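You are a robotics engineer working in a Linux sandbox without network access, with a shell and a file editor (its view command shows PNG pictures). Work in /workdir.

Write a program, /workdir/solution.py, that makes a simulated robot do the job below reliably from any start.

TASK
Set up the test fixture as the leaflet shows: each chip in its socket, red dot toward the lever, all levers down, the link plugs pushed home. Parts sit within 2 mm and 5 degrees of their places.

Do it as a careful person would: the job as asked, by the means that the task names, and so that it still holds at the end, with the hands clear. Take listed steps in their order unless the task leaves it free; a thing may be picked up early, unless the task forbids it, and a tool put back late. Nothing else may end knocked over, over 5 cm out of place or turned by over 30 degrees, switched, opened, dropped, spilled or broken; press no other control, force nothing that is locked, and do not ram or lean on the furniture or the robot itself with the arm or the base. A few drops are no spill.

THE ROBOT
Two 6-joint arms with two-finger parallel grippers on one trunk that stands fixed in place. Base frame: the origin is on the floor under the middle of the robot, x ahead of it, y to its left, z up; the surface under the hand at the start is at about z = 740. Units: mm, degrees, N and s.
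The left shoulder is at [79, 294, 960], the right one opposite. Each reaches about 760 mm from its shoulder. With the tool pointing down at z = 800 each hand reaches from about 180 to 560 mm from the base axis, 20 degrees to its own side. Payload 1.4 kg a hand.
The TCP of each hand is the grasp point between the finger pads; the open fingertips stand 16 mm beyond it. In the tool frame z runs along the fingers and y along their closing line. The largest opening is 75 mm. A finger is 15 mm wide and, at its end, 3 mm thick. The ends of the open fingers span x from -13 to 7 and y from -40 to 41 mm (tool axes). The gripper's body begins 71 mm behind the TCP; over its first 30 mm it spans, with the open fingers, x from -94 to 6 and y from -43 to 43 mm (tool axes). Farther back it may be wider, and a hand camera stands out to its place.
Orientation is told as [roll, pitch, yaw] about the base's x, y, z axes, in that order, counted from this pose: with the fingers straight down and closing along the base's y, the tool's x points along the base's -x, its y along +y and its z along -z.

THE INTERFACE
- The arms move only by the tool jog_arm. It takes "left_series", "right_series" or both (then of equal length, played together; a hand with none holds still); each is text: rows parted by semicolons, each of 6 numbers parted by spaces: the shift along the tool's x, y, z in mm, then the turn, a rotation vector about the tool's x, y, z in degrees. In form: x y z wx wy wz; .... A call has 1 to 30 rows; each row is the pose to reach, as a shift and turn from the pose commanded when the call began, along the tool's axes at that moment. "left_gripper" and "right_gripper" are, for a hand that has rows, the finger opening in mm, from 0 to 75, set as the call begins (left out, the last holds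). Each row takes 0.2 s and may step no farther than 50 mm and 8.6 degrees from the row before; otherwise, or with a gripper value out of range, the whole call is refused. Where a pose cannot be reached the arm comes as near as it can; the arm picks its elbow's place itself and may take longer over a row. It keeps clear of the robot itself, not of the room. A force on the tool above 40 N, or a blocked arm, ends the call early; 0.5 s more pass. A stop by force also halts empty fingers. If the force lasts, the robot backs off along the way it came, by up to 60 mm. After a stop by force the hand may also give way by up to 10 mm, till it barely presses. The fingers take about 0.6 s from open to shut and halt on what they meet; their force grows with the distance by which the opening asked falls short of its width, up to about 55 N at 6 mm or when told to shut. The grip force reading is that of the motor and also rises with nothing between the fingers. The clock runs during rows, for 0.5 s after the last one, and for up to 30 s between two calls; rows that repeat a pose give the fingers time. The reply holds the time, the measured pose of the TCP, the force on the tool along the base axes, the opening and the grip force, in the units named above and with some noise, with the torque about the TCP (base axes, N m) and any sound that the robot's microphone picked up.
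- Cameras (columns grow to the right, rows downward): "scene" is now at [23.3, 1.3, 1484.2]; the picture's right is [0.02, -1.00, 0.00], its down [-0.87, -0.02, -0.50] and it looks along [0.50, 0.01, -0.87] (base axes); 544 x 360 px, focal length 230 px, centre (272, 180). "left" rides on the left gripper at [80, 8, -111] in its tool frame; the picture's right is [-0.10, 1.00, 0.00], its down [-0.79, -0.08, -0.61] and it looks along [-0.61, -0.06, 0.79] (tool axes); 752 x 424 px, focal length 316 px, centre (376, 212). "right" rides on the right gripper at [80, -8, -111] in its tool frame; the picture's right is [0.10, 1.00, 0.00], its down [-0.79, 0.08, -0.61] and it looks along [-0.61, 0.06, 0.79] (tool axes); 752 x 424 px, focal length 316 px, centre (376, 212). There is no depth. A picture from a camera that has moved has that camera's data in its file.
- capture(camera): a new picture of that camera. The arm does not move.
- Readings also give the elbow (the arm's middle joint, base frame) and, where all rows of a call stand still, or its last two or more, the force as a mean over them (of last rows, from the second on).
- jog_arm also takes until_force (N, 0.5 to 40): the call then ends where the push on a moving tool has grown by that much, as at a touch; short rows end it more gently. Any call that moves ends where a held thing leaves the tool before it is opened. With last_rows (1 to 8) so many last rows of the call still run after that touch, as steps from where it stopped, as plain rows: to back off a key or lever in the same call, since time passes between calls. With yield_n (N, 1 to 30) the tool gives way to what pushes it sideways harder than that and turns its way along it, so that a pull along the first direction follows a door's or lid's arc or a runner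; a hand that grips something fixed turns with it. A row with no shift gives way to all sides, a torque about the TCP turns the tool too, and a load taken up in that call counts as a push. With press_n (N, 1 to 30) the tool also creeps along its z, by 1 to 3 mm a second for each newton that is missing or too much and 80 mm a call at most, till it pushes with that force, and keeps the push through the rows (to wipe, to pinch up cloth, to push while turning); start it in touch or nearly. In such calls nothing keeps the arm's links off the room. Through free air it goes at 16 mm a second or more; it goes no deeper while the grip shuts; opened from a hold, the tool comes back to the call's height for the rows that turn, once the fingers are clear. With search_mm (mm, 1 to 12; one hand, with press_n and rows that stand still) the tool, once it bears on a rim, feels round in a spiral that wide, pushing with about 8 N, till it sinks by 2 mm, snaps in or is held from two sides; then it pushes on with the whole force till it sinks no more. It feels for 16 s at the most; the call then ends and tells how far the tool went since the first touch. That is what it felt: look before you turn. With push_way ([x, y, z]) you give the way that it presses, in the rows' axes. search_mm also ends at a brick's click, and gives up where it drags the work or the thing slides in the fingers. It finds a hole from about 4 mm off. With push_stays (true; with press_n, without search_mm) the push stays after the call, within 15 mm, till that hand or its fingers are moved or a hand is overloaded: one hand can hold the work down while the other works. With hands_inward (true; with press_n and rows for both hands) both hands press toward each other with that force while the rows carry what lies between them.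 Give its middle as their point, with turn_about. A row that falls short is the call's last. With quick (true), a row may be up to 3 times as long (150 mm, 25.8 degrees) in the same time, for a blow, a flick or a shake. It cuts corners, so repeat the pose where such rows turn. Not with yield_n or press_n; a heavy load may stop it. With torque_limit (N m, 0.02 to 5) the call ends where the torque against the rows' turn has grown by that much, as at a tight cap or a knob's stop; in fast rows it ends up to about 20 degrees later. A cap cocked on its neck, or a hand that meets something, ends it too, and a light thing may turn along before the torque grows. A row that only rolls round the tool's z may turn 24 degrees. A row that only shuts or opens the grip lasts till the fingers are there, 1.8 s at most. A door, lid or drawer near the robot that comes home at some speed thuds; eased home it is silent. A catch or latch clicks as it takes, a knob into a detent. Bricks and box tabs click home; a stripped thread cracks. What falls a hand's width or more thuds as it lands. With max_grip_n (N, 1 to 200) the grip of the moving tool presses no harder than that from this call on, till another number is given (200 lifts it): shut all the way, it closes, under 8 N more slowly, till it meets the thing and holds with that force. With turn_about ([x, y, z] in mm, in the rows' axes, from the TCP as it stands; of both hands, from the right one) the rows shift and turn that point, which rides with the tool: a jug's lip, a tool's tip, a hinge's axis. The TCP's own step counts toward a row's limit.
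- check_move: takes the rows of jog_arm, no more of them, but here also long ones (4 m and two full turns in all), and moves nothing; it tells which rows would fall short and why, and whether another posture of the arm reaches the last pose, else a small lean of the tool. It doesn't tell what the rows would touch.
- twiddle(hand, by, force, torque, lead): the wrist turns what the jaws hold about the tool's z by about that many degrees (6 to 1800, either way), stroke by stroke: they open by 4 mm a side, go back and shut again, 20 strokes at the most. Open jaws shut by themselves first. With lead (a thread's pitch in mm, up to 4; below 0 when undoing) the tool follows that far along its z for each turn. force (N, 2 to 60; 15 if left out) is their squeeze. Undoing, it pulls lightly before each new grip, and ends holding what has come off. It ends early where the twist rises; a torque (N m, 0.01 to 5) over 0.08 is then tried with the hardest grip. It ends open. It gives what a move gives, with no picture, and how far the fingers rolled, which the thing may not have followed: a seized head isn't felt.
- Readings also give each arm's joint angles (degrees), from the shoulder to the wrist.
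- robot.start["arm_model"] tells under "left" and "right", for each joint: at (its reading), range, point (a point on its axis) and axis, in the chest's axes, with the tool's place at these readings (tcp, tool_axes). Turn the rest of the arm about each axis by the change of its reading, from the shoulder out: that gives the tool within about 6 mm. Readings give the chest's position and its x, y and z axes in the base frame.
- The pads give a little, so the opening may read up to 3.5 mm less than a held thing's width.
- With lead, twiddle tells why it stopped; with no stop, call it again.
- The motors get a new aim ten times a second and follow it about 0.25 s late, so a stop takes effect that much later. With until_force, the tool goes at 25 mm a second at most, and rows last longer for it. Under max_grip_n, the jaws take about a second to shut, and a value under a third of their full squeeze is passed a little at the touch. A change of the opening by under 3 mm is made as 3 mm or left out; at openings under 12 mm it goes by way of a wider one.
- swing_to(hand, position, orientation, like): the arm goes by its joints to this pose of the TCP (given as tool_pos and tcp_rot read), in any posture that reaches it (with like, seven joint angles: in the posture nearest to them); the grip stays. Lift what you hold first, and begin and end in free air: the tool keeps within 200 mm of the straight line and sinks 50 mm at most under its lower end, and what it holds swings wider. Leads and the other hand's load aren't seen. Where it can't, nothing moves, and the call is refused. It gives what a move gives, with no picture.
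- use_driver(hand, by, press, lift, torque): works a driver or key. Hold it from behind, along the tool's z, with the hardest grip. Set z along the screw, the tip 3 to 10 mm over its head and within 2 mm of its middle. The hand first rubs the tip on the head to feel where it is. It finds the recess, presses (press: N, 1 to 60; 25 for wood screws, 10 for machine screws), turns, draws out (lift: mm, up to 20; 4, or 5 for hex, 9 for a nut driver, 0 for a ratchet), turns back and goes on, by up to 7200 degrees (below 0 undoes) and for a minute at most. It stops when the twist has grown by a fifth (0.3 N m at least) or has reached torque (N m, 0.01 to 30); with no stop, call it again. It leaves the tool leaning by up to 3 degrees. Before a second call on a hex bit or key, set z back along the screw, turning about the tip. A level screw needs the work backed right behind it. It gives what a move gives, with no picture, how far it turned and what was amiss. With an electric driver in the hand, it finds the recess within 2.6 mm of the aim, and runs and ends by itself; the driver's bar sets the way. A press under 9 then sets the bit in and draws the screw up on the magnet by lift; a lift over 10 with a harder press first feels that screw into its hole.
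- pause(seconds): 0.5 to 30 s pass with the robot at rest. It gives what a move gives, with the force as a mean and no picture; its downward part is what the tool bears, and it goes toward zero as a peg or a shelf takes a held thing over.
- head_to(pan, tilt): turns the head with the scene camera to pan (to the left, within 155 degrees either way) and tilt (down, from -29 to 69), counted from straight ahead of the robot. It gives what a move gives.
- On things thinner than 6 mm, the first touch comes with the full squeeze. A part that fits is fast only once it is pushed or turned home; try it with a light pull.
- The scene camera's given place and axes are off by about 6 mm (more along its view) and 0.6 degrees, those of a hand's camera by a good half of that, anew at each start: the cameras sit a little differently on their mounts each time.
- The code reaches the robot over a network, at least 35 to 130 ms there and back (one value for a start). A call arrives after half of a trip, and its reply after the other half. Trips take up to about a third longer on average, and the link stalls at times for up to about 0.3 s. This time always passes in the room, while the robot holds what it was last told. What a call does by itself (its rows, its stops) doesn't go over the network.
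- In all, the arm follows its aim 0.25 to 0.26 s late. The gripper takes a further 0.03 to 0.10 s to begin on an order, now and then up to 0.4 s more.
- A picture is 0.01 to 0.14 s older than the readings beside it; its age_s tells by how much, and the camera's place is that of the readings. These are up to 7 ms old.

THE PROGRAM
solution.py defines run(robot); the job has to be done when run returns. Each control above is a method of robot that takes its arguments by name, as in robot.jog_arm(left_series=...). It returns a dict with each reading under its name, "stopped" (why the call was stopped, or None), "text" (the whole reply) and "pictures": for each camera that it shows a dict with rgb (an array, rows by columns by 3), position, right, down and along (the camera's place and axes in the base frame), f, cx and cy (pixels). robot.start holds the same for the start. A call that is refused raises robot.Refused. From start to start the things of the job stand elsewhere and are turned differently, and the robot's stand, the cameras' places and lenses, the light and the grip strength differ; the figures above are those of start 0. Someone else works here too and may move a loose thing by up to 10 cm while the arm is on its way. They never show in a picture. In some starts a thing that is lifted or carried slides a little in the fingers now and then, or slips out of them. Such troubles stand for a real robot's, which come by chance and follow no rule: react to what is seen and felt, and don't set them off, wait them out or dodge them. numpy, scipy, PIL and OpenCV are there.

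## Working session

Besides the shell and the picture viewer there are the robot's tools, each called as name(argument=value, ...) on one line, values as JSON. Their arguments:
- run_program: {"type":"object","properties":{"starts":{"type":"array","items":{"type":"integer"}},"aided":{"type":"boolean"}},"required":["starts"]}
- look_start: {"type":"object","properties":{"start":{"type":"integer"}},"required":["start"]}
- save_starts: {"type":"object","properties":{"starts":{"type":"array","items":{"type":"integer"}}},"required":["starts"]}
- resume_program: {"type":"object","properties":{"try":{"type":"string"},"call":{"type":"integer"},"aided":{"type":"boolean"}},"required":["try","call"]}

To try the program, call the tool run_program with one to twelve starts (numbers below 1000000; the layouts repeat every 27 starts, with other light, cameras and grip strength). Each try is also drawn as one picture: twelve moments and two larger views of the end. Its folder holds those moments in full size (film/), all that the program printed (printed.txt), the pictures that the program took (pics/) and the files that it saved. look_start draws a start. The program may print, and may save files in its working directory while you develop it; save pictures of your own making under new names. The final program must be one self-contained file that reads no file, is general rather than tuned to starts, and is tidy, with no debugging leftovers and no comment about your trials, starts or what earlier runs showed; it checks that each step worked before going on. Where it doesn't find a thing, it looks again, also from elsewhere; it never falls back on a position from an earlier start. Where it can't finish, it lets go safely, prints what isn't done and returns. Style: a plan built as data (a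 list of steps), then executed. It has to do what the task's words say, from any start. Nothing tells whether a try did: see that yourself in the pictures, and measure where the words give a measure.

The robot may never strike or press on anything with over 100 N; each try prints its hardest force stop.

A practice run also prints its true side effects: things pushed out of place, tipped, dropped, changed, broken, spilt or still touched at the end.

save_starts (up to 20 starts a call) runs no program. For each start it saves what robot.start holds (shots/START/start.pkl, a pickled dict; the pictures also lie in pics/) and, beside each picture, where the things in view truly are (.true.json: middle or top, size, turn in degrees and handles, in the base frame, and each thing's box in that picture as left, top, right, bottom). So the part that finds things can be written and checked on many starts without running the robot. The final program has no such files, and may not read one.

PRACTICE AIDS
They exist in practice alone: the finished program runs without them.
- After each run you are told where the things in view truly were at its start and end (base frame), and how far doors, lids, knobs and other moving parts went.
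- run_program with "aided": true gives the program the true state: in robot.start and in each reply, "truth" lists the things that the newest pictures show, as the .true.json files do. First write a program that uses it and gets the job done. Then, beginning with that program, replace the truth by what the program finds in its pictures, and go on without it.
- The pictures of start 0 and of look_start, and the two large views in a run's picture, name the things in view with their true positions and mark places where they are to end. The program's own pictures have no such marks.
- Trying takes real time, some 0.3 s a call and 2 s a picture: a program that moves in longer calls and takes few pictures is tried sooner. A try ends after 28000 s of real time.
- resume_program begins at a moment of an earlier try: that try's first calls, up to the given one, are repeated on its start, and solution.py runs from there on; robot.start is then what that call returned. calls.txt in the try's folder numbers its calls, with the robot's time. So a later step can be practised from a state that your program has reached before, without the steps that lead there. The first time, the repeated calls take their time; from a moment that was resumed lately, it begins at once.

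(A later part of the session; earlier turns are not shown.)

```bash
cd /workdir && cat src/40_arm.py
```

```text
# ---------------------------------------------------------------- one arm with its camera

FRICTION_BAND = np.array([.2, .65, .2, .2, .2, 0])      # how far each joint trails its command
STIFFNESS = np.array([1.3, 1.2, 1.3, .175, .175, .175])     # N m for each degree that a joint is held back
ERROR_DOUBT = np.r_[[12] * 3, [2.5] * 3, [3.5] * 6, .2, .3, .8, 1, 5]     # of the base, the joints, their sag, the reach
PARKED = np.array([-25., -5, 100, 70, 90, 0])
JOINT_SETS = np.array([[m >> k & 1 for k in range(5)] + [1] for m in range(32)], bool)


class Trouble(Exception):
    """Something did not work out."""


class Missing(Trouble):
    """A thing is nowhere to be seen."""


def camera_of(picture):
    u, _, vt = np.linalg.svd(np.c_[picture['right'], picture['down'], picture['along']])
    camera = shift(*picture['position'])
    camera[:3, :3] = u @ vt
    return camera


class Arm:
    """Moves a soft arm whose readings are off: a model of that error is learnt from the fixture."""

    def __init__(self, robot, side):
        self.robot, self.side, self.s = robot, side, SIDES[side]
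        self.read(robot.start)
        self.mount = inv(self.reading) @ camera_of(robot.start['pictures'][side])
        self.sent, self.aim, self.way = self.q.copy(), self.q.copy(), np.zeros(6)
        self.error, self.hub, self.sightings = np.zeros(len(ERROR_DOUBT)), shift(500, 0, BOARD), []
        self.touch_up = np.eye(4)       # what the latest picture adds to the model
        self.lost_track, self.glow = False, .8
        self.greys, self.table = [], []     # samples of the colours that the camera gives these
        self.load = self.grasp = self.hold = None       # what the hand holds, by which grasp, and its pose in the tool frame

    def read(self, reply):
        self.reading = shift(*reply[self.side + '_tool_pos'])
        self.reading[:3, :3] = Rotation.from_euler('xyz', reply[self.side + '_tcp_rot'], degrees=True).as_matrix()
        self.reading = self.reading @ DOWN
        q = np.delete(reply[self.side + '_joint angles'], 2)
        places = forward(self.s, q + np.r_[np.zeros((1, 6)), .01 * np.eye(6)])[:, :3, 3]
        J = (places[1:] - places[0]).T / .01
        self.q = q + np.linalg.solve(J.T @ J + np.eye(6), J.T @ (self.reading[:3, 3] - places[0]))
        self.opening = reply[self.side + '_grip_width']
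        self.force = np.array(reply[self.side + '_ft_force'])  #dev
        self.heard = str(reply.get('heard'))

    # ---- where the hand truly is

    def base(self, error):
        return self.hub @ pose(error[:3], error[3:6]) @ inv(self.hub)

    def bend(self, q, error):
        return error[6:12] + np.r_[0, error[12:16], 0] * gravity_torques(self.s, q)

    def stretch(self, q, error):
        """The TCP's pose if the arm were long enough, by how much it is too short for that, and in which direction."""
        frames, base = link_frames(self.s, q + self.bend(q, error)), self.base(error)
        way = (base @ frames[3] - frames[1])[..., :3, 3]
        return base @ frames[-1], norm(way, axis=-1) - UPPER - FORE + error[16], unit(way)

    def model(self, q, error):
        G, short, way = self.stretch(q, error)
        G[..., :3, 3] -= np.logaddexp(0, short)[..., None] * way
        return G

    def pose_at(self, q):
        return self.touch_up @ self.model(q, self.error)

    @property
    def pose(self):
        return self.pose_at(self.q)

    @property
    def parked(self):
        return abs(self.q - PARKED).max() < 5

    def bearing(self, point):
        """The direction in which a point lies from the shoulder."""
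        return np.degrees(np.arctan2(point[1] + 300 * self.s, point[0] - 60))

    def joints_for(self, G):
        true = q = backward(self.s, inv(self.touch_up @ self.base(self.error)) @ G)
        for _ in range(3):
            q = true - self.bend(q, self.error)
        return np.where(true[..., 2:3] > np.degrees(BEND) + 3, q, LOWEST - 9)

    def reaches(self, G, room):
        return joint_room(self.joints_for(G)) >= room

    def learn(self, G, information):
        """Take in that the TCP is truly at G, as far as the information (tool axes) goes."""
        doubt = inv(information + 1e-6 * np.eye(6)) + np.diag([.8, .8, .8, .15, .15, .15]) ** 2
        near = [k for k, seen in enumerate(self.sightings) if abs(seen[0] - self.q).max() < 3]
        if len(near) > 1:
            del self.sightings[near[0]]
        self.sightings.append((self.q.copy(), inv(G), np.linalg.cholesky(inv(doubt)).T))
        q, there, weight = map(np.array, zip(*self.sightings))

        def misses(scaled):
            miss = np.einsum('nij,nj->ni', weight, parts(there @ self.model(q, scaled * ERROR_DOUBT)))
            return np.r_[(miss / (1 + (miss ** 2).sum(1, keepdims=True) / 40) ** .25).ravel(), scaled]

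        self.error = least_squares(misses, self.error / ERROR_DOUBT, method='lm', xtol=1e-4).x * ERROR_DOUBT

    # ---- pictures

    def view(self, covered=True):
        picture = self.robot.capture(camera=self.side)['pictures'][self.side]
        keep('view', self.side, picture, self.pose, self.mount, self.opening, self.q, self.glow)  #dev
        cover = [carry(self.pose, part) for part in gripper_parts(self.opening)] if covered else ()
        return View(picture, self.pose @ self.mount, cover, self.glow if covered else 0)

    def find_mount(self):
        """Measure where the camera sits from the outline of the open fingers."""
        view, outline, G = self.view(False), finger_outline(self.opening), self.pose
        poses = G @ pose(grid(*[(10, 1.25)] * 3))
        fit = Fit([view], lambda eye: outline, G, (3, 3, 3, .3, .3, .3), view.camera,
                  poses[match(view, outline, poses, 2.5).argmax()], (5, 4, 3, 2), False)
        note('mount', self.side, fit.share, parts(inv(fit.pose) @ G))  #dev
        if fit.share > .55:
            self.mount = inv(fit.pose) @ view.camera
        return fit.share > .55

    # ---- motion

    def order(self, control, **arguments):
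        try:
            reply = control(**arguments)
        except self.robot.Refused as refusal:
            raise Trouble(f'the {self.side} arm refused: {refusal}')
        self.read(reply)
        if reply['stopped'] or 'out of reach' in reply['text']:
            self.sent, self.aim, self.lost_track = self.q.copy(), self.q.copy(), True
            raise Trouble(f'the {self.side} arm was stopped: {reply["stopped"] or "it cannot get there"}')

    def swing(self, q):
        """Go through free air to a posture; this also fixes the pose that later rows count from."""
        G = forward(self.s, q)
        self.order(self.robot.swing_to, hand=self.side, position=G[:3, 3].tolist(), like=np.insert(q, 2, 0).tolist(),
                   orientation=Rotation.from_matrix((G @ DOWN)[:3, :3]).as_euler('xyz', degrees=True).tolist())
        self.sent, self.aim, self.touch_up, self.lost_track = q.copy(), q.copy(), np.eye(4), False

    def regain(self):
        """When the pose that the rows count from is unsure: lift the hand and fix that pose anew."""
        with suppress(Trouble):
            self.jog(np.outer(np.arange(1, 11) * 7, np.r_[self.reading[2, :3], 0, 0, 0]))
        self.swing(np.clip(self.q, LOWEST + 8, HIGHEST - 8))

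    def send(self, aims, grip=None, squeeze=200):
        """Play joint aims. The last rows rock the wrist roll: the robot's own solver skips steps
        that are too small, and this keeps it working till it has converged."""
        aims = np.clip(np.array(aims + aims[-1:] * 2), LOWEST - 1, HIGHEST + 1)
        rows = aims.copy()
        rocked = min(4, len(rows))
        rows[-rocked:, 5] += .35 + .7 * (-1.) ** np.arange(rocked, 0, -1)
        steps, last = [], self.sent
        for row in rows:
            d = np.diff(parts(inv(forward(self.s, last)) @ forward(self.s, np.linspace(last, row, 9))), axis=0)
            count = 1 + int(8 * max(norm(d[:, :3], axis=1).max() / 42, norm(d[:, 3:], axis=1).max() / 7.2))
            steps += list(np.linspace(last, row, count + 1)[1:])
            last = row
        extra = {} if grip is None else {self.side + '_gripper': float(grip), 'max_grip_n': squeeze}
        while steps:
            rows = parts(inv(forward(self.s, self.sent)) @ forward(self.s, np.array(steps[:30])))
            count = int(np.cumprod(norm(rows[:, 3:], axis=1) < 100).sum())
            count = count if count == len(steps) else max(1, min(count, len(steps) - 4))
            self.jog(rows[:count], **extra)
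            self.sent, self.aim, steps, extra = steps[count - 1], aims[-1], steps[count:], {}

    def jog(self, rows, **options):
        series = '; '.join(' '.join(f'{v:.4f}' for v in row) for row in rows)
        self.order(self.robot.jog_arm, **{self.side + '_series': series}, **options)

    def follow(self, postures, **grip):
        """Pass through postures, leading each joint by its friction band."""
        if joint_room(postures[-1]) < -1.5 or joint_room(postures).min() < -4:
            raise Trouble(f'the {self.side} arm cannot reach that far')
        aims, last = [], self.q
        for q in postures:
            self.way = np.where(abs(q - last) > .04, np.sign(q - last), self.way)
            aims.append(q + self.way * FRICTION_BAND)
            last = q
        self.send(aims, **grip)
        if abs(self.q - last).max() > 10:
            self.lost_track = True
            raise Trouble(f'the {self.side} arm has not followed')

    def glide(self, G, speed=12., **grip):
        """Straight to G at so many mm a row."""
        d = parts(inv(self.pose) @ G)
        self.follow(self.joints_for(between(self.pose, G, 1 + int(max(norm(d[:3]) / speed, norm(d[3:]) / 4)))), **grip)

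    def settle(self, X, at=np.eye(4), within=.6, tries=6, weights=(1, 1, 1, .5, .5, .7)):
        """Bring the frame at (in the tool's) to X. Joints move in little jerks, so each try uses
        as few of them as it can."""
        weights = np.array(weights, float)
        for attempt in range(tries + 1):
            here = self.pose @ at
            miss = np.r_[X[:3, 3] - here[:3, 3], parts(X @ inv(here))[3:]] * weights
            if attempt == tries or norm(miss[:3]) < within and norm(miss[3:]) < within:
                note('  settled', attempt, miss / weights)  #dev
                return norm(miss[:3]) < within
            moved = self.pose_at(self.q + .01 * np.eye(6)) @ at
            J = (np.c_[moved[:, :3, 3] - here[:3, 3], parts(moved @ inv(here))[:, 3:]] * weights).T / .01
            steps = np.array([np.linalg.lstsq(J * used, miss, rcond=None)[0] for used in JOINT_SETS])
            cost = ((steps @ J.T - miss) ** 2 + JOINT_SETS * np.array([.3, .4, .8, .5, .15, 0]) ** 2 + .5 * steps ** 2).sum(1)
            self.shove(steps[cost.argmin()])

    def shove(self, step, rows=2):
        """Turn the joints by a little; those that stay keep the aims at which they came to rest."""
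        moving = abs(step) > .03
        aim = np.where(np.sign(step) == self.way, self.aim + step, self.q + step + .8 * np.sign(step) * FRICTION_BAND)
        aim[5] = self.aim[5] + .7 * step[5]
        self.way = np.where(moving, np.sign(step), self.way)
        self.send([np.where(moving, aim - step * max(0, 1 - (k + 2) / rows), self.aim) for k in range(rows)])

    def nudge(self, way, rows=3):
        """Shift the tool by a few mm (base axes)."""
        here, there = self.joints_for(np.array([self.pose, shift(*way) @ self.pose]))
        if abs(there - here).max() > 15:
            raise Trouble(f'the {self.side} arm cannot reach that far')
        self.shove(there - here, rows)

    def lean(self, G, force, point, rows=4, rub=np.zeros((0, 3))):
        """Press with a force (N, base axes) at a point of the tool that is held back at G: each
        joint is sent beyond its place by as much as its share of the force demands. Then keep
        that up while going through the shifts of rub."""
        q = self.joints_for(pose(np.r_[np.zeros((1, 3)), rub]) @ G)
        if abs(q - self.q).max() > 15:
            raise Trouble(f'the {self.side} arm cannot bear on that place')
        places = carry(self.pose_at(q[0] + np.r_[np.zeros((1, 6)), .01 * np.eye(6)]), [point])[:, 0]
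        aims = q + (places[1:] - places[0]) @ force / np.radians(.01) / 1000 / STIFFNESS
        self.send([*np.linspace(self.aim, aims[0], rows + 1)[1:], *(aims[1:] + np.sign(np.diff(q, axis=0)) * FRICTION_BAND)])

    def grip(self, opening, squeeze=200, rows=4):
        self.jog(np.zeros((rows, 6)), **{self.side + '_gripper': float(opening), 'max_grip_n': squeeze})
```

```bash
cd /workdir && cat src/20_kinematics.py src/50_bench.py
```

```text
# ---------------------------------------------------------------- kinematics of one arm

SIDES = {'left': -1., 'right': 1.}
UPPER, FORE, BEND = 264., np.hypot(60, 245), np.arctan2(60, 245)
LOWEST = np.array([-140, -80, 19, -83, 8, -113.])
HIGHEST = np.array([165, 112, 168, 83, 172, 113.])
HAND_BALLS = np.array([(-35, 0, -71, 82), (70, 0, -118, 49), (-9, 0, 8, 44)])      # middles (tool frame) and radii


def link_frames(s, q):
    """Frames of the six joints and of the TCP; s is the arm's entry in SIDES."""
    frames = [shift(60, -300 * s, 960) @ spin(2, s * q[..., 0])]
    for place, axis, angle in (((20, 0, 0), 1, q[..., 1]), ((0, 0, 264), 1, q[..., 2]), ((-60, 0, 245), 1, q[..., 3]),
                               ((0, 0, 74), 0, s * (q[..., 4] - 90)), ((0, 0, 0), 2, s * q[..., 5])):
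        frames.append(frames[-1] @ shift(*place) @ spin(axis, angle))
    return frames + [frames[-1] @ shift(44, 0, 166.25)]


def forward(s, q):
    return link_frames(s, q)[-1]


def backward(s, G):
    """Joint angles for TCP pose(s); beyond reach the elbow angle falls below its limit."""
    R = G[..., :3, :3]
    wrist = G[..., :3, 3] - 44 * R[..., 0] - 166.25 * R[..., 2] - [60, -300 * s, 960]
    azimuth = np.arctan2(wrist[..., 1], wrist[..., 0])
    A = spin(2, -np.degrees(azimuth))[..., :3, :3] @ R
    pitch = np.arctan2(A[..., 0, 2], A[..., 2, 2]) % (2 * np.pi)
    across = A[..., 0, :] * np.cos(pitch)[..., None] - A[..., 2, :] * np.sin(pitch)[..., None]
    out = np.hypot(wrist[..., 0], wrist[..., 1]) - 20 - 74 * np.sin(pitch)
    up = wrist[..., 2] - 74 * np.cos(pitch)
    bend = np.arccos(np.clip((out ** 2 + up ** 2 - UPPER ** 2 - FORE ** 2) / (2 * UPPER * FORE), -1, 1))
    lean = np.arctan2(out, up) - np.arctan2(FORE * np.sin(bend), UPPER + FORE * np.cos(bend))
    return np.degrees(np.stack([s * azimuth, lean, bend + BEND, pitch - lean - bend - BEND,
                                np.arccos(np.clip(s * A[..., 1, 2], -1, 1)),
                                s * np.arctan2(-across[..., 1], across[..., 0])], -1))


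def gravity_torques(s, q):
    """Torque (N m) of the arm's own weight about each joint."""
    frames = link_frames(s, q)
    axes = [s * frames[0][..., :3, 2], frames[1][..., :3, 1], frames[2][..., :3, 1], frames[3][..., :3, 1],
            s * frames[4][..., :3, 0], s * frames[5][..., :3, 2]]
    links = ((0, (0, 0, 0)), (1.47, (0, 0, 132)), (.98, (-50, 0, 120)), (.47, (0, 0, 50)), (.4, (0, 0, 10)),
             (.7, (0, 0, 70)))
    torques, mass, moment = [], 0, 0
    for frame, axis, (kg, middle) in list(zip(frames, axes, links))[::-1]:
        mass, moment = mass + kg, moment + kg * (frame @ np.r_[middle, 1])[..., :3]
        lever = moment - mass * frame[..., :3, 3]
        torques.append(9.81e-3 * (axis[..., 1] * lever[..., 0] - axis[..., 0] * lever[..., 1]))
    return np.stack(torques[::-1], -1)


def body_room(q):
    """Millimetres between the hand and the robot's own shoulder post, or the beam that carries it."""
    x, y, z = np.moveaxis(carry(forward(SIDES['left'], q), HAND_BALLS[:, :3]), -1, 0)
    beam = norm(np.maximum([x - 159, abs(y) - 437, abs(z - 838)], 0), axis=0)
    post = norm(np.maximum([np.hypot(x - 60, y - 300) - 54, abs(z - 920) - 80], 0), axis=0)
    return (np.minimum(beam, post) - HAND_BALLS[:, 3]).min(-1)


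def joint_room(q):
    """Degrees left to the nearest joint limit, or about as many to the robot's body."""
    return np.minimum(np.minimum(q - LOWEST, HIGHEST - q).min(-1), body_room(q) / 2)


# ---------------------------------------------------------------- the bench: what stands where

CELL, CORNER, CELLS = 2., np.array([-100., -900.]), (560, 900)
GREY_SPOTS = np.vstack([patch((-73, -69), STATIONS[[0, 2, 4, 5]] + 3), patch((JACK_X - 6, JACK_X + 6), STATIONS[5] + [-16, 0, 16]),
                        patch([-WALL_X], np.linspace(-140, 140, 15), -22)])       # on the fixture: labels, a pad, the front wall
TABLE_SPOTS = patch((-120, -140, -160), np.linspace(-150, 150, 11), TABLE - BOARD)
VIEW_SPOTS = np.array([(0, -.2), (0, -.45), (.4, -.35), (-.4, -.35), (.75, -.15), (-.75, -.15)])     # clear of the fingers


def cells_of(points):
    return (points[..., 1::-1] - CORNER[::-1]) / CELL


def hand_points(arm, opening):
    """Points spread over the hand, and which of them belong to the fingertips."""
    steps = np.linspace(0, 1, 9)[:, None, None, None]
    solids = gripper_parts(opening) + [carry(arm.mount, CAMERA), np.array([(0, 0, -112), carry(arm.mount, [(0, 0, -12)])[0]])]
    points = np.vstack([(c[:, None] + steps * (c - c[:, None])).reshape(-1, 3) for c in solids])
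    corners = np.vstack(solids)
    spacing = np.where(points[:, 2:] > -12, 3., 11.)
    points = np.vstack([corners, points[np.unique(np.floor(points / spacing) + spacing / 100, axis=0, return_index=True)[1]]])
    return points, points[:, 2] > -12


class Heights:
    """How high things stand all over the table."""

    def __init__(self, ground):
        self.tight = ground
        self.wide = None

    def add(self, X, low, high):
        corners = carry(X, box(low, high))
        hull = cv2.convexHull(np.rint(cells_of(corners) * 16).astype(np.int32))
        (u, v), (w, h) = np.maximum(hull[:, 0].min(0) // 16 - 1, 0), np.ptp(hull[:, 0], axis=0) // 16 + 4
        window = self.tight[v:v + h, u:u + w]
        if window.size:
            patch = cv2.fillConvexPoly(np.zeros_like(window), hull - np.int32([16 * u, 16 * v]), float(corners[:, 2].max()), 8, 4)
            np.maximum(window, patch, out=window)

    def under(self, points):
        return nearest(self.tight, cells_of(points))

    def gaps(self, G, hand):
        """Heights of the fingertips' points, and of the hand's other points, over whatever is below them."""
        if self.wide is None:
            self.wide = cv2.dilate(self.tight, cv2.getStructuringElement(cv2.MORPH_ELLIPSE, (7, 7)))
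        points, tips = hand
        P, Q = carry(G, points[tips]), carry(G, points[~tips])
        return P[..., 2] - self.under(P), Q[..., 2] - nearest(self.wide, cells_of(Q))

    def clearance(self, G, hand):
        return np.concatenate(self.gaps(G, hand), -1).min(-1)

    def crowding(self, G, hand):
        """A cost for how deep the hand at G is in what stands about."""
        tips, rest = self.gaps(G, hand)
        return 8 * (tips < -1).any(-1) + 60 * np.clip(-1 - tips, 0, 10).mean(-1) + 3 * np.clip(4 - rest.min(-1), 0, None)


class Ground:
    """Where the pictures have shown the bare table."""

    def __init__(self):
        self.places = np.dstack([np.moveaxis(np.indices(CELLS), 0, 2) * CELL + CORNER, np.full(CELLS, TABLE)])
        self.bare = np.zeros(CELLS, bool)

    def survey(self, view):
        """Which cells this view shows, and which of them are bare."""
        r, g, b = np.moveaxis(np.log(view.plain), 2, 0)
        bluish = (b - r > .1) & (b - r < .58) & (abs(g - r - .55 * (b - r)) < .03 + .2 * (b - r)) & (b > 3.8)
        pixels, way = view.pixels(self.places), self.places - view.camera[:3, 3]
        seen = (nearest(view.open, pixels) > 0) & (norm(way, axis=2) < np.minimum(-2.6 * way[..., 2], 1.9 * view.f))
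        return seen, seen & nearest(bluish, pixels)

    def take_in(self, view):
        sure = cv2.erode(self.survey(view)[1].astype(np.uint8), np.ones((3, 3) if view.placed else (11, 11)))
        self.bare |= cv2.dilate(sure, np.ones((3, 3))) > 0

    def heights(self, fixture, clutter):
        """Whatever is not bare stands as high as clutter; wide parts behind the fixture rise like the leaflet."""
        wide = cv2.morphologyEx((~self.bare).astype(np.uint8), cv2.MORPH_OPEN, np.ones((31, 31))) > 0
        back = (self.places - fixture[:3, 3]) @ fixture[:3, 0]
        return (TABLE + np.where(wide, np.clip(1.4 * (back - 125), clutter, 270), clutter * ~self.bare)).astype(np.float32)


def spot_fixture(view):
    """The fixture's pose in a picture from afar, or None."""
    r, g, b = np.moveaxis(view.soft + 8, 2, 0)
    green = (g > 1.25 * r) & (g > 1.06 * b) & (g > 35)
    fits = []
    for blob in blobs(cv2.morphologyEx(green.astype(np.uint8), cv2.MORPH_CLOSE, np.ones((5, 5))), 300)[:4]:
        (x, y), (a, b), angle = cv2.minAreaRect(view.on_level(blob, BOARD)[:, :2].astype(np.float32))
        if not (120 < min(a, b) < 230 and 230 < max(a, b) < 380):
            continue
        yaw = angle + 90 * (a > b)
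        guess = level(x, y, BOARD, yaw + 180 * (abs(wrap(yaw - np.degrees(np.arctan2(y, x)))) > 90))
        tries = grid((15, 3), (36, 3), (6, 1.5))
        poses = guess @ pose(tries * [1, 1, 0], tries * [0, 0, 1])
        best = poses[match(view, in_sight(view, fixture_shape, guess)[::2], poses, 1.).argmax()]
        fits.append(Fit([view], fixture_shape, best, (10, 10, 5, .5, .5, 3), reaches=(3, 2, 2), small=False))
        note('fixture', fits[-1].share, fits[-1].pose[:3, 3], heading(fits[-1].pose))  #dev
    best = max(fits, key=lambda fit: fit.share, default=None)
    return level(*best.pose[:2, 3], BOARD, heading(best.pose)) if best and best.share > .45 else None


class Bench:
    def __init__(self, robot):
        self.robot = robot
        self.arms = [Arm(robot, side) for side in SIDES]
        self.fixture = None
        self.ground = Ground()
        self.things, self.levers_down = [], set()
        self.lost_at, self.misses = None, []        # where a thing was last lost; grasps that failed

    def loose(self, Kind, colour):
        return [thing for thing in self.things if (type(thing), thing.colour, thing.home) == (Kind, colour, None)]

    def lose(self, thing):
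        self.things = [other for other in self.things if other is not thing]
        self.lost_at = thing.pose[:3, 3]

    def on_board(self, but=None):
        """Boxes (fixture frame) around the sockets, the levers and whatever has been put in."""
        boxes = SOCKETS + [((-84, y + 8, 0), (-55, y + 18, 12)) if k in self.levers_down else ((-61, y + 8, 0), (-51, y + 18, 37))
                           for k, y in enumerate(STATIONS)]
        for thing in self.things:
            if thing is not but and thing.home is not None:
                corners = carry(inv(self.fixture) @ thing.pose, box(*thing.bounds))
                boxes.append((corners.min(0), corners.max(0)))
        return boxes

    def other(self, arm):
        return self.arms[arm is self.arms[0]]

    def heights(self, but=None, clutter=24):
        heights = Heights(self.ground.heights(self.fixture, clutter))
        for bounds in [BASE] + self.on_board():
            heights.add(self.fixture, *bounds)
        for thing in self.things:
            if thing is not but and thing.home is None:
                heights.add(thing.pose, *thing.bounds)
        return heights

    def unexplained(self, view):
        """The cells where a view shows neither the table nor anything known."""
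        unhidden = view.open.copy()
        for X, bounds in [(self.fixture, bounds) for bounds in [BASE] + self.on_board()] + [(thing.pose, thing.bounds) for thing in self.things]:
            view.hide(carry(X, box(*np.add(bounds, [[-2.5], [2.5]]))))
        seen, bare = self.ground.survey(view)
        view.open = unhidden
        return cv2.morphologyEx((seen & ~bare).astype(np.uint8), cv2.MORPH_OPEN, np.ones((3, 3))) > 0

    # ---- getting about

    def above(self, arm, G, rise):
        """G lifted, and drawn toward the shoulder as far as the reach demands."""
        inward = unit(np.r_[np.array([60, -300 * arm.s]) - G[:2, 3], 0])
        poses = pose(np.arange(0, 60, 3)[:, None] * inward + [0, 0, rise]) @ G
        room = joint_room(arm.joints_for(poses))
        return poses[(room > 0).argmax() if room.max() > 0 else room.argmax()]

    def travel(self, arm, G, grip=None):
        """Go to G over the top of everything, with the other arm out of the way."""
        if not self.other(arm).parked:
            self.park(self.other(arm))
        self.go(arm, G, grip)

    def go(self, arm, G, grip=None):
        if arm.lost_track:
            arm.regain()
        points, tips = hand_points(arm, max(arm.opening, grip or 0))
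        if arm.load:
            points, tips = np.vstack([points, carry(arm.hold, box(*arm.load.bounds))]), np.r_[tips, np.zeros(8, bool)]
        heights, here = self.heights(arm.load), arm.pose

        def gap(poses):
            return heights.clearance(poses, (points, tips))

        for margin in (25, 45, 70, 100, 140):
            ends = [self.above(arm, X, np.clip(margin - gap(X), 0, margin + 30)) for X in (here, G)]
            a, b = arm.joints_for(np.array(ends))
            path = a + (b - a) * np.linspace(0, 1, 25)[:, None]
            if min(joint_room(a), joint_room(b)) > -4 and gap(arm.pose_at(path)).min() > 16:
                break
        else:
            raise Trouble(f'the {arm.side} arm finds no clear way')
        moved = arm.pose_at(path)
        length = max(norm(np.diff(moved[:, :3, 3], axis=0), axis=1).sum() / (26 if arm.load else 40), abs(b - a).max() / 7)
        ease = (1 - np.cos(np.linspace(0, np.pi, 3 + int(1.5 * length))[1:])) / 2
        rise, fall = (arm.joints_for(between(A, B, int(norm(A[:3, 3] - B[:3, 3]) / 14) + 1)) for A, B in ((here, ends[0]), (ends[1], G)))
        if grip is not None and abs(grip - arm.opening) > 2:
            if len(rise) > 1:
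                arm.follow(rise)
            arm.follow(np.vstack([a + (b - a) * ease[:, None], fall]), grip=grip)
        else:
            arm.follow(np.vstack([rise, a + (b - a) * ease[:, None], fall]))
        if abs(b - a).max() > 8:
            arm.touch_up = np.eye(4)

    def park(self, arm):
        self.go(arm, arm.pose_at(PARKED))
        arm.swing(PARKED)

    def vantage(self, arm, point, distance, elevation=65., aside=0.):
        """Cost and tool pose for a view of a point from about that distance and elevation, and so
        many degrees to the left of the line from the shoulder."""
        toward = arm.bearing(point)
        wanted = (spin(2, toward - aside) @ spin(1, elevation))[:3, 0]
        tries = grid((45, 7.5), (100, 12.5), (44, 22))
        turns = pointing(tries[:, 0], toward + tries[:, 1], tries[:, 2])
        poses, costs = [], []
        for spot in VIEW_SPOTS:
            rays = (turns @ arm.mount)[:, :3, :3] @ unit(np.r_[spot, 1])
            for farther in (1, 1.3):
                poses.append(pose(point - farther * distance * rays - (turns @ arm.mount)[:, :3, 3]) @ turns)
                costs.append(np.degrees(np.arccos(np.clip(rays @ wanted, -1, 1))) / 8 + 2 * norm(spot - VIEW_SPOTS[0])
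                             + 5 * (farther - 1) + abs(tries) @ [0, .01, .025])
        poses, costs = np.concatenate(poses), np.concatenate(costs)
        heights, hand = self.heights(), hand_points(arm, 75)
        for some in np.array_split(np.argsort(costs), 40):
            some = some[arm.reaches(poses[some], 4)]
            some = some[heights.clearance(poses[some], hand) > 30]
            if len(some):
                return costs[some[0]], poses[some[0]]
        return np.inf, None

    def look_at(self, point, distance, elevation=65., aside=0., arms=None):
        """Take a picture of a point with the arm that gets the best view; None if no arm gets near."""
        options = [(*self.vantage(arm, point, distance, elevation, aside), arm) for arm in arms or self.arms if not arm.load]
        cost, G, arm = min(options, key=lambda option: option[0] + 1.5 * option[2].parked)
        if not np.isfinite(cost):
            return None
        self.travel(arm, G, 75)
        return self.look(arm)

    def survey_front(self, arm):
        """Look for bare table in front of the fixture."""
        for y in (-120, 120):
            cost, G = self.vantage(arm, carry(self.fixture, [(-130, y, TABLE - BOARD)])[0], 260)
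            if np.isfinite(cost):
                self.travel(arm, G)
                self.look(arm)

    # ---- finding the fixture

    def scene(self, pan):
        self.robot.head_to(pan=pan, tilt=56)
        picture = self.robot.capture(camera='scene')['pictures']['scene']
        keep('view', 'scene', picture, np.eye(4), camera_of(picture), 0, 0)  #dev
        return View(picture, camera_of(picture))

    def sight(self, arm, view, pressing=False):
        """Correct the arm's pose, and the view's, by the fixture in this view; tells whether much of it shows."""
        boxes, G = self.on_board(), view.camera @ inv(arm.mount)

        def shape(eye):
            return fixture_shape(eye, boxes)

        fit = Fit([view], shape, self.fixture, (3, 3, 3, .4, .4, .4), G, small=False)
        outline = in_sight(view, shape, self.fixture)
        if fit.share < .8 and len(outline) > 45:
            if len(outline) > 180:
                poses = view.camera @ pose(turn=grid((11, .65), (11, .65), (8, 1.6))) @ inv(view.camera) @ self.fixture
                scores, doubt = match(view, outline[::3], poses, 3), (15, 15, 15, 5, 5, 5)
            else:
                poses = pose(grid((14, 2), (14, 2), (10, 2))) @ self.fixture
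                scores, doubt = match(view, outline[::2], poses, 2), (6, 6, 6, .6, .6, .6)
            for _ in range(4):
                start = poses[scores.argmax()]
                fit = max(fit, Fit([view], shape, self.fixture, doubt, G, start, small=False), key=lambda f: f.share * f.count)
                scores[apart(poses, start) < 1.2 * doubt[0]] = -99
        note('sight', arm.side, fit.share, fit.count, parts(inv(G) @ self.fixture @ inv(fit.pose) @ G), arm.glow)  #dev
        placed = fit.share > .72 and fit.count > 90
        if placed or fit.share > .8 and fit.count > 40:
            G, arm.glow = self.fixture @ inv(fit.pose) @ G, fit.glow if placed else arm.glow
            if not pressing:
                arm.learn(G, fit.information)
            arm.touch_up = G @ inv(arm.model(arm.q, arm.error))
            view.camera = arm.pose @ arm.mount
        return placed

    def look(self, arm, pressing=False):
        """A picture from the arm, placed by the fixture where it shows."""
        view = arm.view()
        unhidden = view.open.copy()
        if arm.load:
            view.hide(carry(arm.pose @ arm.hold, box(*np.add(arm.load.bounds, [[-2], [2]]))))
        view.arm, view.placed = arm, self.sight(arm, view, pressing)
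        if view.placed and min(len(arm.greys), len(arm.table)) < 100:
            arm.greys += list(view.colours(carry(self.fixture, GREY_SPOTS)))
            arm.table += list(view.colours(carry(self.fixture, TABLE_SPOTS)))
        if arm.greys and arm.table:
            view.balance(arm.greys, arm.table)
            if view.placed or len(arm.sightings) > 3:
                self.ground.take_in(view)
        view.open = unhidden
        return view

    def get_bearings(self):
        for arm in self.arms:
            if not arm.find_mount():
                arm.swing(PARKED)
                if not arm.find_mount():
                    raise Trouble(f'the {arm.side} camera does not show its fingers')
            arm.swing(PARKED)
        for pan in (0, 35, -35):
            self.fixture = spot_fixture(self.scene(pan))
            if self.fixture is not None:
                break
        else:
            raise Trouble('the fixture is not in sight')
        for arm in self.arms:
            arm.hub = self.fixture
            for y, distance, elevation, aside in ((50, 290, 62, 0), (90, 230, 62, -40), (0, 230, 38, 20), (110, 210, 55, 60)):
                self.look_at(carry(self.fixture, [(-10, -arm.s * y, 0)])[0], distance, elevation, aside, [arm])
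            if not arm.sightings:
                raise Trouble(f'the {arm.side} camera does not find the fixture')
```

```bash
cd /workdir && cat src/60_handling.py src/70_chips.py
```

```text
# ---------------------------------------------------------------- finding things

def over_board(bench, point, margin=0.):
    return (abs(carry(inv(bench.fixture), [point])[0, :2]) < [WALL_X + margin, WALL_Y + margin]).all()


def take_stock(bench, view, Kind, on_board=False, colours=None):
    """Enter the loose things of a kind that a view shows on the table, or on the fixture."""
    unhidden = view.open.copy()
    for thing in bench.things:
        if thing.home is not None:
            view.hide(carry(thing.pose, box(*thing.bounds)))
    if not on_board:
        view.hide(carry(bench.fixture, box(*BASE)))
    placed = [thing.colour for thing in bench.things if type(thing) is Kind and thing.home is not None]
    colours = colours or [colour for colour, count in Kind.stock.items() if count > placed.count(colour)]
    for seen in Kind.spot(view, colours, BOARD + 12 if on_board else np.mean(Kind.levels)):
        if on_board == over_board(bench, lying(seen)[:3, 3]):
            bench.things = [thing for thing in bench.things if not (
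                type(thing) is Kind and thing.home is None and
                (apart(thing.pose, seen.pose) < 14 or Kind.stock[seen.colour] == 1 and thing.colour == seen.colour))] + [seen]
    view.open = unhidden


def search(bench, Kind, colour, near=None):
    """The known loose things of that kind and colour. Looks first near a point, if one is given,
    and then over the table and the fixture, from two sides, till there is one."""
    stops = carry(bench.fixture, patch((-150, 0, 150), (-420, -240, -80, 80, 240, 420), TABLE - BOARD))
    first = carry(bench.fixture, [Kind.likely])[0] if near is None else np.r_[near[:2], TABLE]
    stops = [first] + sorted(stops, key=lambda stop: norm(stop - first))
    for count, (aside, point) in enumerate((aside, point) for aside in (0, 50, -50) for point in stops):
        if bench.loose(Kind, colour) and (near is None or count):
            return bench.loose(Kind, colour)
        view = bench.look_at(point + [0, 0, 15], 230, 72, aside)
        if view:
            take_stock(bench, view, Kind)
            if over_board(bench, point, 40) and (near is not None or aside):
                take_stock(bench, view, Kind, True)
    raise Missing(f'no {colour} {Kind.kind} is in sight')


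def unhidden(bench, thing, X):
    """The thing's shape, without what the fixture hides of it at about the pose X."""
    M, boxes = inv(bench.fixture) @ X, [BASE] + bench.on_board(thing)

    def shape(eye):
        rows = thing.shape(eye)
        return rows[~behind(carry(M, [eye])[0], carry(M, rows[:, :3]), boxes)]
    return shape


def find_again(bench, view, thing):
    """Bring a lying thing's pose up to date from a view. One view tells its distance poorly,
    so its height is drawn toward that of what it lies on."""
    X = lying(thing)
    height = min(thing.levels, key=lambda z: abs(z - X[2, 3]))
    if slope(X) < 5 and abs(height - X[2, 3]) < 6:
        X = level(*X[:2, 3], height, heading(X))
    guess = X @ thing.flat
    shape, poses = unhidden(bench, thing, guess), pose(grid((14, 1), (14, 1), (0, 1))) @ guess
    outline = in_sight(view, shape, guess)
    best = poses[match(view, outline, poses, 1.5).argmax()] if len(outline) else guess
    fits = []
    for start, rise, tilt in ((guess, .8, .5), (best, .8, .5), (guess, 4, 6)):
        fits.append(Fit([view], shape, guess, (6, 6, max(rise, 2 * (not view.placed)), tilt, tilt, 4), X, start))
        note('  again', fits[-1].share, fits[-1].count, parts(inv(X) @ fits[-1].pose @ inv(thing.flat)), (fits[-1].pose @ inv(thing.flat))[:3, 3], view.placed)  #dev
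        if fits[-1].convinces(.72, 30):
            break
    fit = max(fits, key=lambda fit: fit.share)
    if not fit.convinces(.56, 30):
        bench.lose(thing)
        raise Trouble(f'the {thing.colour} {thing.kind} is not where it was')
    thing.pose = fit.pose


def inspect(bench, plug):
    """Look at a plug from two sides: how it lies, and what stands about it."""
    views, point = [], lying(plug)[:3, 3]
    for aside in (45, -45):
        view = bench.look_at(point, 170, 70, aside, [view.arm for view in views])
        if view:
            views.append(view)
            take_stock(bench, view, Plug, over_board(bench, point), [plug.colour])
    if plug in bench.things:
        bench.lose(plug)
        raise Trouble(f'the {plug.colour} plug is not where it was')
    about = norm(bench.ground.places - point, axis=2) < 45
    bench.ground.bare |= about & ~np.any([bench.unexplained(view) for view in views], 0)
    for seen in bench.loose(Plug, plug.colour):
        seen.inspected = norm(lying(seen)[:3, 3] - point) < 20


# ---------------------------------------------------------------- choosing grasps and places

def strain(arm, G, rise=22.):
    """How awkward it is to be at G and to rise from there; infinite out of reach. With the elbow
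    nearly straight, small moves are coarse."""
    q = arm.joints_for(G)
    room = np.min([joint_room(q), joint_room(arm.joints_for(raised(G, rise))) + 4, 2 - 2 * arm.stretch(q, arm.error)[1]], 0)
    return np.where(room > 1, 20 / (np.maximum(room, 1) + 4) + (np.maximum(55 - q[..., 2], 0) / 13) ** 2, np.inf)


def graspable(thing):
    """The thing's pose, set level unless it clearly leans."""
    X = lying(thing)
    return thing.pose if slope(X) > 6 else level(*X[:3, 3], heading(X)) @ thing.flat


class Routes:
    """The ways to bring a thing to its goal: at once, or set down on the table and taken anew."""

    def __init__(self, bench, thing, goal):
        self.bench, self.thing, self.goal = bench, thing, goal
        self.heights = bench.heights(thing, thing.clutter)
        self.hands = {arm: hand_points(arm, thing.openings.max()) for arm in bench.arms}
        room = cv2.distanceTransform((self.heights.tight <= TABLE).astype(np.uint8), cv2.DIST_L2, 5) * CELL
        spots = bench.ground.places[::10, ::10][room[::10, ::10] > 38]
        remote = norm(spots - carry(bench.fixture, [(-150, 0, TABLE - BOARD)]), axis=1)
        spots, remote = spots[np.argsort(remote)[:140]], np.sort(remote)[:140]
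        self.places = (pose(spots + [0, 0, thing.levels[0] - TABLE])[:, None] @ spin(2, np.arange(0, 360, 15.)) @ thing.flat).reshape(-1, 4, 4)
        self.finals = [(arm, g, cost + self.direct(arm, g)) for arm in bench.arms
                       for g, cost in zip(thing.grasps[thing.final], thing.grasp_costs[thing.final]) if np.isfinite(self.direct(arm, g))]
        self.next_costs = np.array([strain(arm, self.places @ g) + cost for arm, g, cost in self.finals] + [np.repeat(15 + remote / 20, 24)])
        self.place_costs = 5 + np.repeat(20 / (nearest(room, cells_of(spots)) - 28), 24)

    def direct(self, arm, g):
        return 2 * float(strain(arm, self.goal @ g))

    def staging(self, arm, g):
        """Cost and pose of the best place on the table for the thing when it is held by the grasp g."""
        own = self.place_costs + strain(arm, self.places @ g)
        best = np.argsort(own + self.next_costs.min(0))[:60]
        costs = self.next_costs[:, best]
        for row, (other, final, _) in enumerate(self.finals):
            costs[row] += self.heights.crowding(self.places[best] @ final, self.hands[other])
        costs = own[best] + costs.min(0) + self.heights.crowding(self.places[best] @ g, self.hands[arm])
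        return (costs.min(), self.places[best[costs.argmin()]]) if len(best) else (np.inf, None)

    def choose(self):
        """Cost, arm and number of the best grasp for the thing where it lies."""
        thing, options = self.thing, []
        poses = graspable(thing) @ thing.grasps
        for arm in self.bench.arms:
            costs = strain(arm, poses) + thing.grasp_costs
            for G in self.bench.misses:
                costs += 4 * (norm(parts(inv(G) @ poses), axis=1) < 15)
            for opening in np.unique(thing.openings):
                some = (thing.openings == opening) & np.isfinite(costs)
                if some.any():
                    costs[some] += self.heights.crowding(poses[some], hand_points(arm, opening))
            for k in set(np.argsort(costs)[:4]) | set(np.flatnonzero(thing.final)):
                if np.isfinite(costs[k]):
                    onward = self.direct(arm, thing.grasps[k]) if thing.final[k] else np.inf
                    options.append((costs[k] + (onward if np.isfinite(onward) else self.staging(arm, thing.grasps[k])[0]), arm, k))
        return min(options, key=lambda option: option[0], default=(np.inf, None, None))


# ---------------------------------------------------------------- taking and setting down

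SIGHT_LINE = shift(*PAD) @ spin(1, -33.5)       # at the pads, z along the camera's ray to them


def lowest_view(bench, arm, thing, G):
    """From how far over the grasp G the hand's camera still sees a thing past the fixture."""
    for rise in range(thing.hover, 82, 8):
        eye = (inv(thing.pose) @ bench.above(arm, G, rise) @ arm.mount)[:3, 3]
        if len(unhidden(bench, thing, thing.pose)(eye)) > .8 * len(thing.shape(eye)):
            return rise
    return 80


def take(bench, arm, thing, k):
    """Close in on a thing by eye, grip it with the grasp k and lift it."""
    g, planned = thing.grasps[k], thing.pose
    rise = lowest_view(bench, arm, thing, graspable(thing) @ g)
    opening = min(thing.openings[k], thing.widest_on_board if over_board(bench, planned[:3, 3]) else 75)
    bench.travel(arm, bench.above(arm, graspable(thing) @ g, max(rise, thing.hover + 15)), opening)
    for _ in range(4):
        find_again(bench, bench.look(arm), thing)
        if apart(thing.pose, planned) > 15 or norm(parts(inv(planned) @ thing.pose)[3:]) > 14:
            raise Trouble(f'the {thing.colour} {thing.kind} has been moved')
        G = graspable(thing) @ g
        if apart(bench.above(arm, G, rise), arm.pose) < 2.5:
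            break
        arm.glide(bench.above(arm, G, rise), 8)
    bench.misses.append(G)
    arm.glide(G, 4)
    arm.settle(G, within=thing.care, tries=3)
    keep('mark', 'grasp'); arm.view()  #dev
    arm.grip(0, thing.squeeze if thing.final[k] else 14, 6)
    note('  gripped', arm.opening, rise)  #dev
    if arm.opening > thing.widest_grip:
        arm.grip(opening + 3)
        raise Trouble(f'the fingers have met something beside the {thing.colour} {thing.kind}')
    arm.load, arm.grasp, arm.hold = thing, k, inv(arm.pose) @ thing.pose
    arm.glide(bench.above(arm, arm.pose, 22), 5)
    check_hold(bench, arm, bench.look(arm))
    bench.misses.pop()


def squared(hold):
    """A hold as the pads' squeeze makes it: square to them and midway between them."""
    across = hold[:3, 1] * np.sign(hold[1, 1])
    X = shift(*hold[:3, 3] * [1, 0, 1]) @ pose(turn=np.degrees(np.arccos(min(across[1], 1))) * unit(np.cross(across, [0, 1, 0])))
    return X @ shift(*-hold[:3, 3]) @ hold


def check_hold(bench, arm, view):
    """Measure how the load sits in the fingers. The picture tells little along the camera's ray."""
    thing, G = arm.load, arm.pose
    if arm.opening < .55 * thing.width:
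        raise Trouble(f'the {thing.colour} {thing.kind} is not in the hand')
    square = abs(arm.opening - thing.width + 1) < 2.2 and abs(arm.hold[1, 1]) > .7
    guess, about = G @ (squared(arm.hold) if square else arm.hold), G @ SIGHT_LINE
    doubt, shape = (3, .7, .3, 1, thing.turn_doubt, 1) if square else (4, 3, 3, 6, 6, 6), unhidden(bench, thing, guess)
    fit, outline = Fit([view], shape, guess, doubt, about), in_sight(view, shape, guess)
    if fit.share < .6 and len(outline):
        tries = grid((10, 2), (9 * int(thing.turn_doubt), 4.5))
        poses = about @ pose(tries[:, :1] * [1, 0, 0], tries[:, 1:] * [0, 1, 0]) @ inv(about) @ guess
        slid = poses[(match(view, outline, poses, 1.2) - .15 * norm(tries * [1, .3], axis=1)).argmax()]
        other = Fit([view], shape, slid, doubt, about, reaches=(5, 4, 3, 2))
        fit = other if other.share > .7 and other.count > 1.2 * fit.count else fit
    note('  hold', fit.share, fit.count, parts(inv(about) @ fit.pose @ inv(guess) @ about), arm.opening, 'pad', carry(inv(fit.pose) @ G, [PAD])[0], slope(inv(fit.pose) @ G @ DOWN))  #dev
    arm.hold = inv(G) @ (fit.pose if fit.share > .45 else guess)
    thing.pose = G @ arm.hold


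def let_go(bench, arm, opening):
    thing = arm.load
    thing.pose, arm.load = arm.pose @ arm.hold, None
    arm.grip(opening)
    arm.glide(bench.above(arm, arm.pose, thing.hover + 12), 5)


def table_grasp(arm):
    """The grasp that rests the load on the table with the hand tilted as when it took it."""
    thing = arm.load
    G = thing.flat @ thing.grasps[arm.grasp]
    X = G @ arm.hold
    lowest = min(carry(X, box(*thing.bounds))[:, 2].min(), carry(G, patch((-5.3, 6), (-20, 20), TIP[2]))[:, 2].min())
    X = X @ inv(thing.flat)
    return inv(level(*X[:2, 3], lowest + thing.levels[0] - TABLE, heading(X)) @ thing.flat) @ G


def set_down(bench, arm, goal):
    """Lay the load on a bare spot from which it can go on to its goal."""
    thing = arm.load
    for _ in range(4):
        cost, place = Routes(bench, thing, goal).staging(arm, table_grasp(arm))
        if not np.isfinite(cost):
            bench.survey_front(arm)
            continue
        note('stage', cost, place[:3, 3], heading(place @ inv(thing.flat)))  #dev
        bench.travel(arm, raised(place @ table_grasp(arm), 24))
        view = bench.look(arm)
        check_hold(bench, arm, view)
        taken = bench.unexplained(view) & (norm(bench.ground.places - (place @ inv(thing.flat))[:3, 3], axis=2) < 36)
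        note('  taken', taken.sum())  #dev
        if taken.sum() < 25:
            arm.glide(raised(place @ table_grasp(arm), 4), 6)
            arm.glide(raised(place @ table_grasp(arm), -1.5), 2)
            let_go(bench, arm, arm.opening + 12)
            thing.pose = place
            return find_again(bench, bench.look(arm), thing)
        bench.ground.bare &= ~taken
    raise Trouble(f'there is no room to set the {thing.colour} {thing.kind} down')


def recover(bench):
    """After a trouble: lift the hand that was at work, and see whether it still holds its load."""
    for arm in bench.arms:
        try:
            if not arm.parked:
                arm.glide(bench.above(arm, arm.pose, 20), 6)
            if arm.load:
                check_hold(bench, arm, bench.look(arm))
        except Trouble:
            if arm.load and arm.opening < .55 * arm.load.width:
                arm.load.pose = arm.pose @ arm.hold
                bench.lose(arm.load)
                arm.load = None


def empty_hands(bench):
    """Lay whatever a hand still holds on the table, or else on what is right below it."""
    for arm in bench.arms:
        with suppress(Trouble):
            if arm.load:
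                set_down(bench, arm, bench.fixture)
        with suppress(Trouble):
            if arm.load:
                corners, heights = carry(arm.pose @ arm.hold, box(*arm.load.bounds)), bench.heights(arm.load)
                arm.glide(raised(arm.pose, -min((corners[:, 2] - heights.under(corners)).min(),
                                                heights.clearance(arm.pose, hand_points(arm, arm.opening)))), 5)
                let_go(bench, arm, arm.opening + 12)


def pick_up(bench, Kind, colour, goal):
    """Take a thing of that kind and colour by the best route to the goal; gives the arm that has it."""
    near, bench.lost_at = bench.lost_at, None
    things = search(bench, Kind, colour, near)
    if Kind is Plug and not things[0].inspected:
        inspect(bench, things[0])
        things = search(bench, Kind, colour)
    options = [(*Routes(bench, thing, goal).choose(), thing) for thing in things]
    cost, arm, k, thing = min(options, key=lambda option: option[0] - 20 * over_board(bench, option[3].pose[:3, 3]))
    note('route', colour, cost, arm and arm.side, k, lying(thing)[:3, 3], heading(lying(thing)))  #dev
    if not np.isfinite(cost):
        bench.lose(thing)
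        raise Trouble(f'no hand reaches the {colour} {Kind.kind}')
    take(bench, arm, thing, k)
    return arm


def bring(bench, Kind, colour, goal, put_in):
    """Bring a thing to its goal, over the table where need be. put_in(arm) tells whether it is there."""
    trouble, refusals = Trouble(f'the {colour} {Kind.kind} does not go in'), 0
    for _ in range(12):
        try:
            arm = next((arm for arm in bench.arms if arm.load), None) or pick_up(bench, Kind, colour, goal)
            thing = arm.load
            if refusals < 2 and Kind.final[arm.grasp] and np.isfinite(strain(arm, goal @ inv(arm.hold))):
                refusals += 1
                if put_in(arm):
                    return
            else:
                refusals = 0
                set_down(bench, arm, goal)
        except Missing:
            raise
        except Trouble as error:
            note('TROUBLE', error)  #dev
            trouble = error
            recover(bench)
    raise trouble


# ---------------------------------------------------------------- chips

SEAT_Z = 15.5       # the top of a seated chip over the board


def seat_of(bench, station):
    return bench.fixture @ shift(SOCKET_X, STATIONS[station], SEAT_Z)


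def chip_is_seated(bench, arm, chip, station):
    """Judge from two views whether a chip lies flat in its socket; brings its pose up to date."""
    seat, views = seat_of(bench, station), [bench.look(arm)]
    aside = bench.above(arm, shift(0, -90 * arm.s, 0) @ arm.pose, 40)
    bench.travel(arm, aside)
    views.append(bench.look(arm))
    fit = max((Fit(views, chip.shape, X, (5, 5, 5, 5, 5, 5)) for X in (seat, chip.pose)), key=lambda fit: fit.share * fit.count)
    miss = parts(inv(seat) @ fit.pose)
    note('  seated', fit.share, fit.count, miss, [view.placed for view in views])  #dev
    if fit.share < .6 or fit.count < 50:
        bench.lose(chip)
        raise Trouble(f'the {chip.colour} chip is not on socket {station + 1}')
    chip.pose = fit.pose
    return (abs(miss) < [1.9, 1.9, 1.1, 6, 1.9, 3.5]).all()


def seat_chip(bench, arm, station):
    """Lower a chip nose first and a little short into its socket, slide it ahead and let go."""
    chip, seat = arm.load, seat_of(bench, station)
    over = seat @ shift(-1, 0, 7) @ spin(1, 2.5)
    bench.travel(arm, raised(over, 17) @ inv(arm.hold))
    check_hold(bench, arm, bench.look(arm))
    for _ in range(3):
        arm.glide(over @ inv(arm.hold), 5)
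        for _ in range(4):
            check_hold(bench, arm, bench.look(arm))
            miss = parts(inv(over) @ chip.pose)
            note('  over', miss)  #dev
            if (abs(miss) < [1, .55, 2, 3, 2.5, .7]).all():
                break
            arm.settle(over, arm.hold, .45, 4, (.6, 1, .3, .2, .25, .7))
        arm.nudge((0, 0, -(inv(seat) @ chip.pose)[2, 3] - 1.5), 5)
        check_hold(bench, arm, bench.look(arm, True))
        miss = parts(inv(seat) @ chip.pose)
        note('  down', miss, arm.force)  #dev
        if abs(miss[1]) + .44 * abs(miss[5]) < 1.6:
            break
        arm.glide(raised(arm.pose, 9), 4)
    arm.lean(arm.pose, seat[:3, :3] @ [2, 0, -1.5], TIP)
    check_hold(bench, arm, bench.look(arm, True))  #dev
    note('  ahead', parts(inv(seat) @ chip.pose), arm.force)  #dev
    arm.lean(arm.pose, np.array([0, 0, -.5]), TIP, 2)
    let_go(bench, arm, 25)
    if chip_is_seated(bench, arm, chip, station):
        chip.home = station
    return chip.home is not None


def put_chip(bench, station, colour):
    bring(bench, Chip, colour, seat_of(bench, station), lambda arm: seat_chip(bench, arm, station))
```

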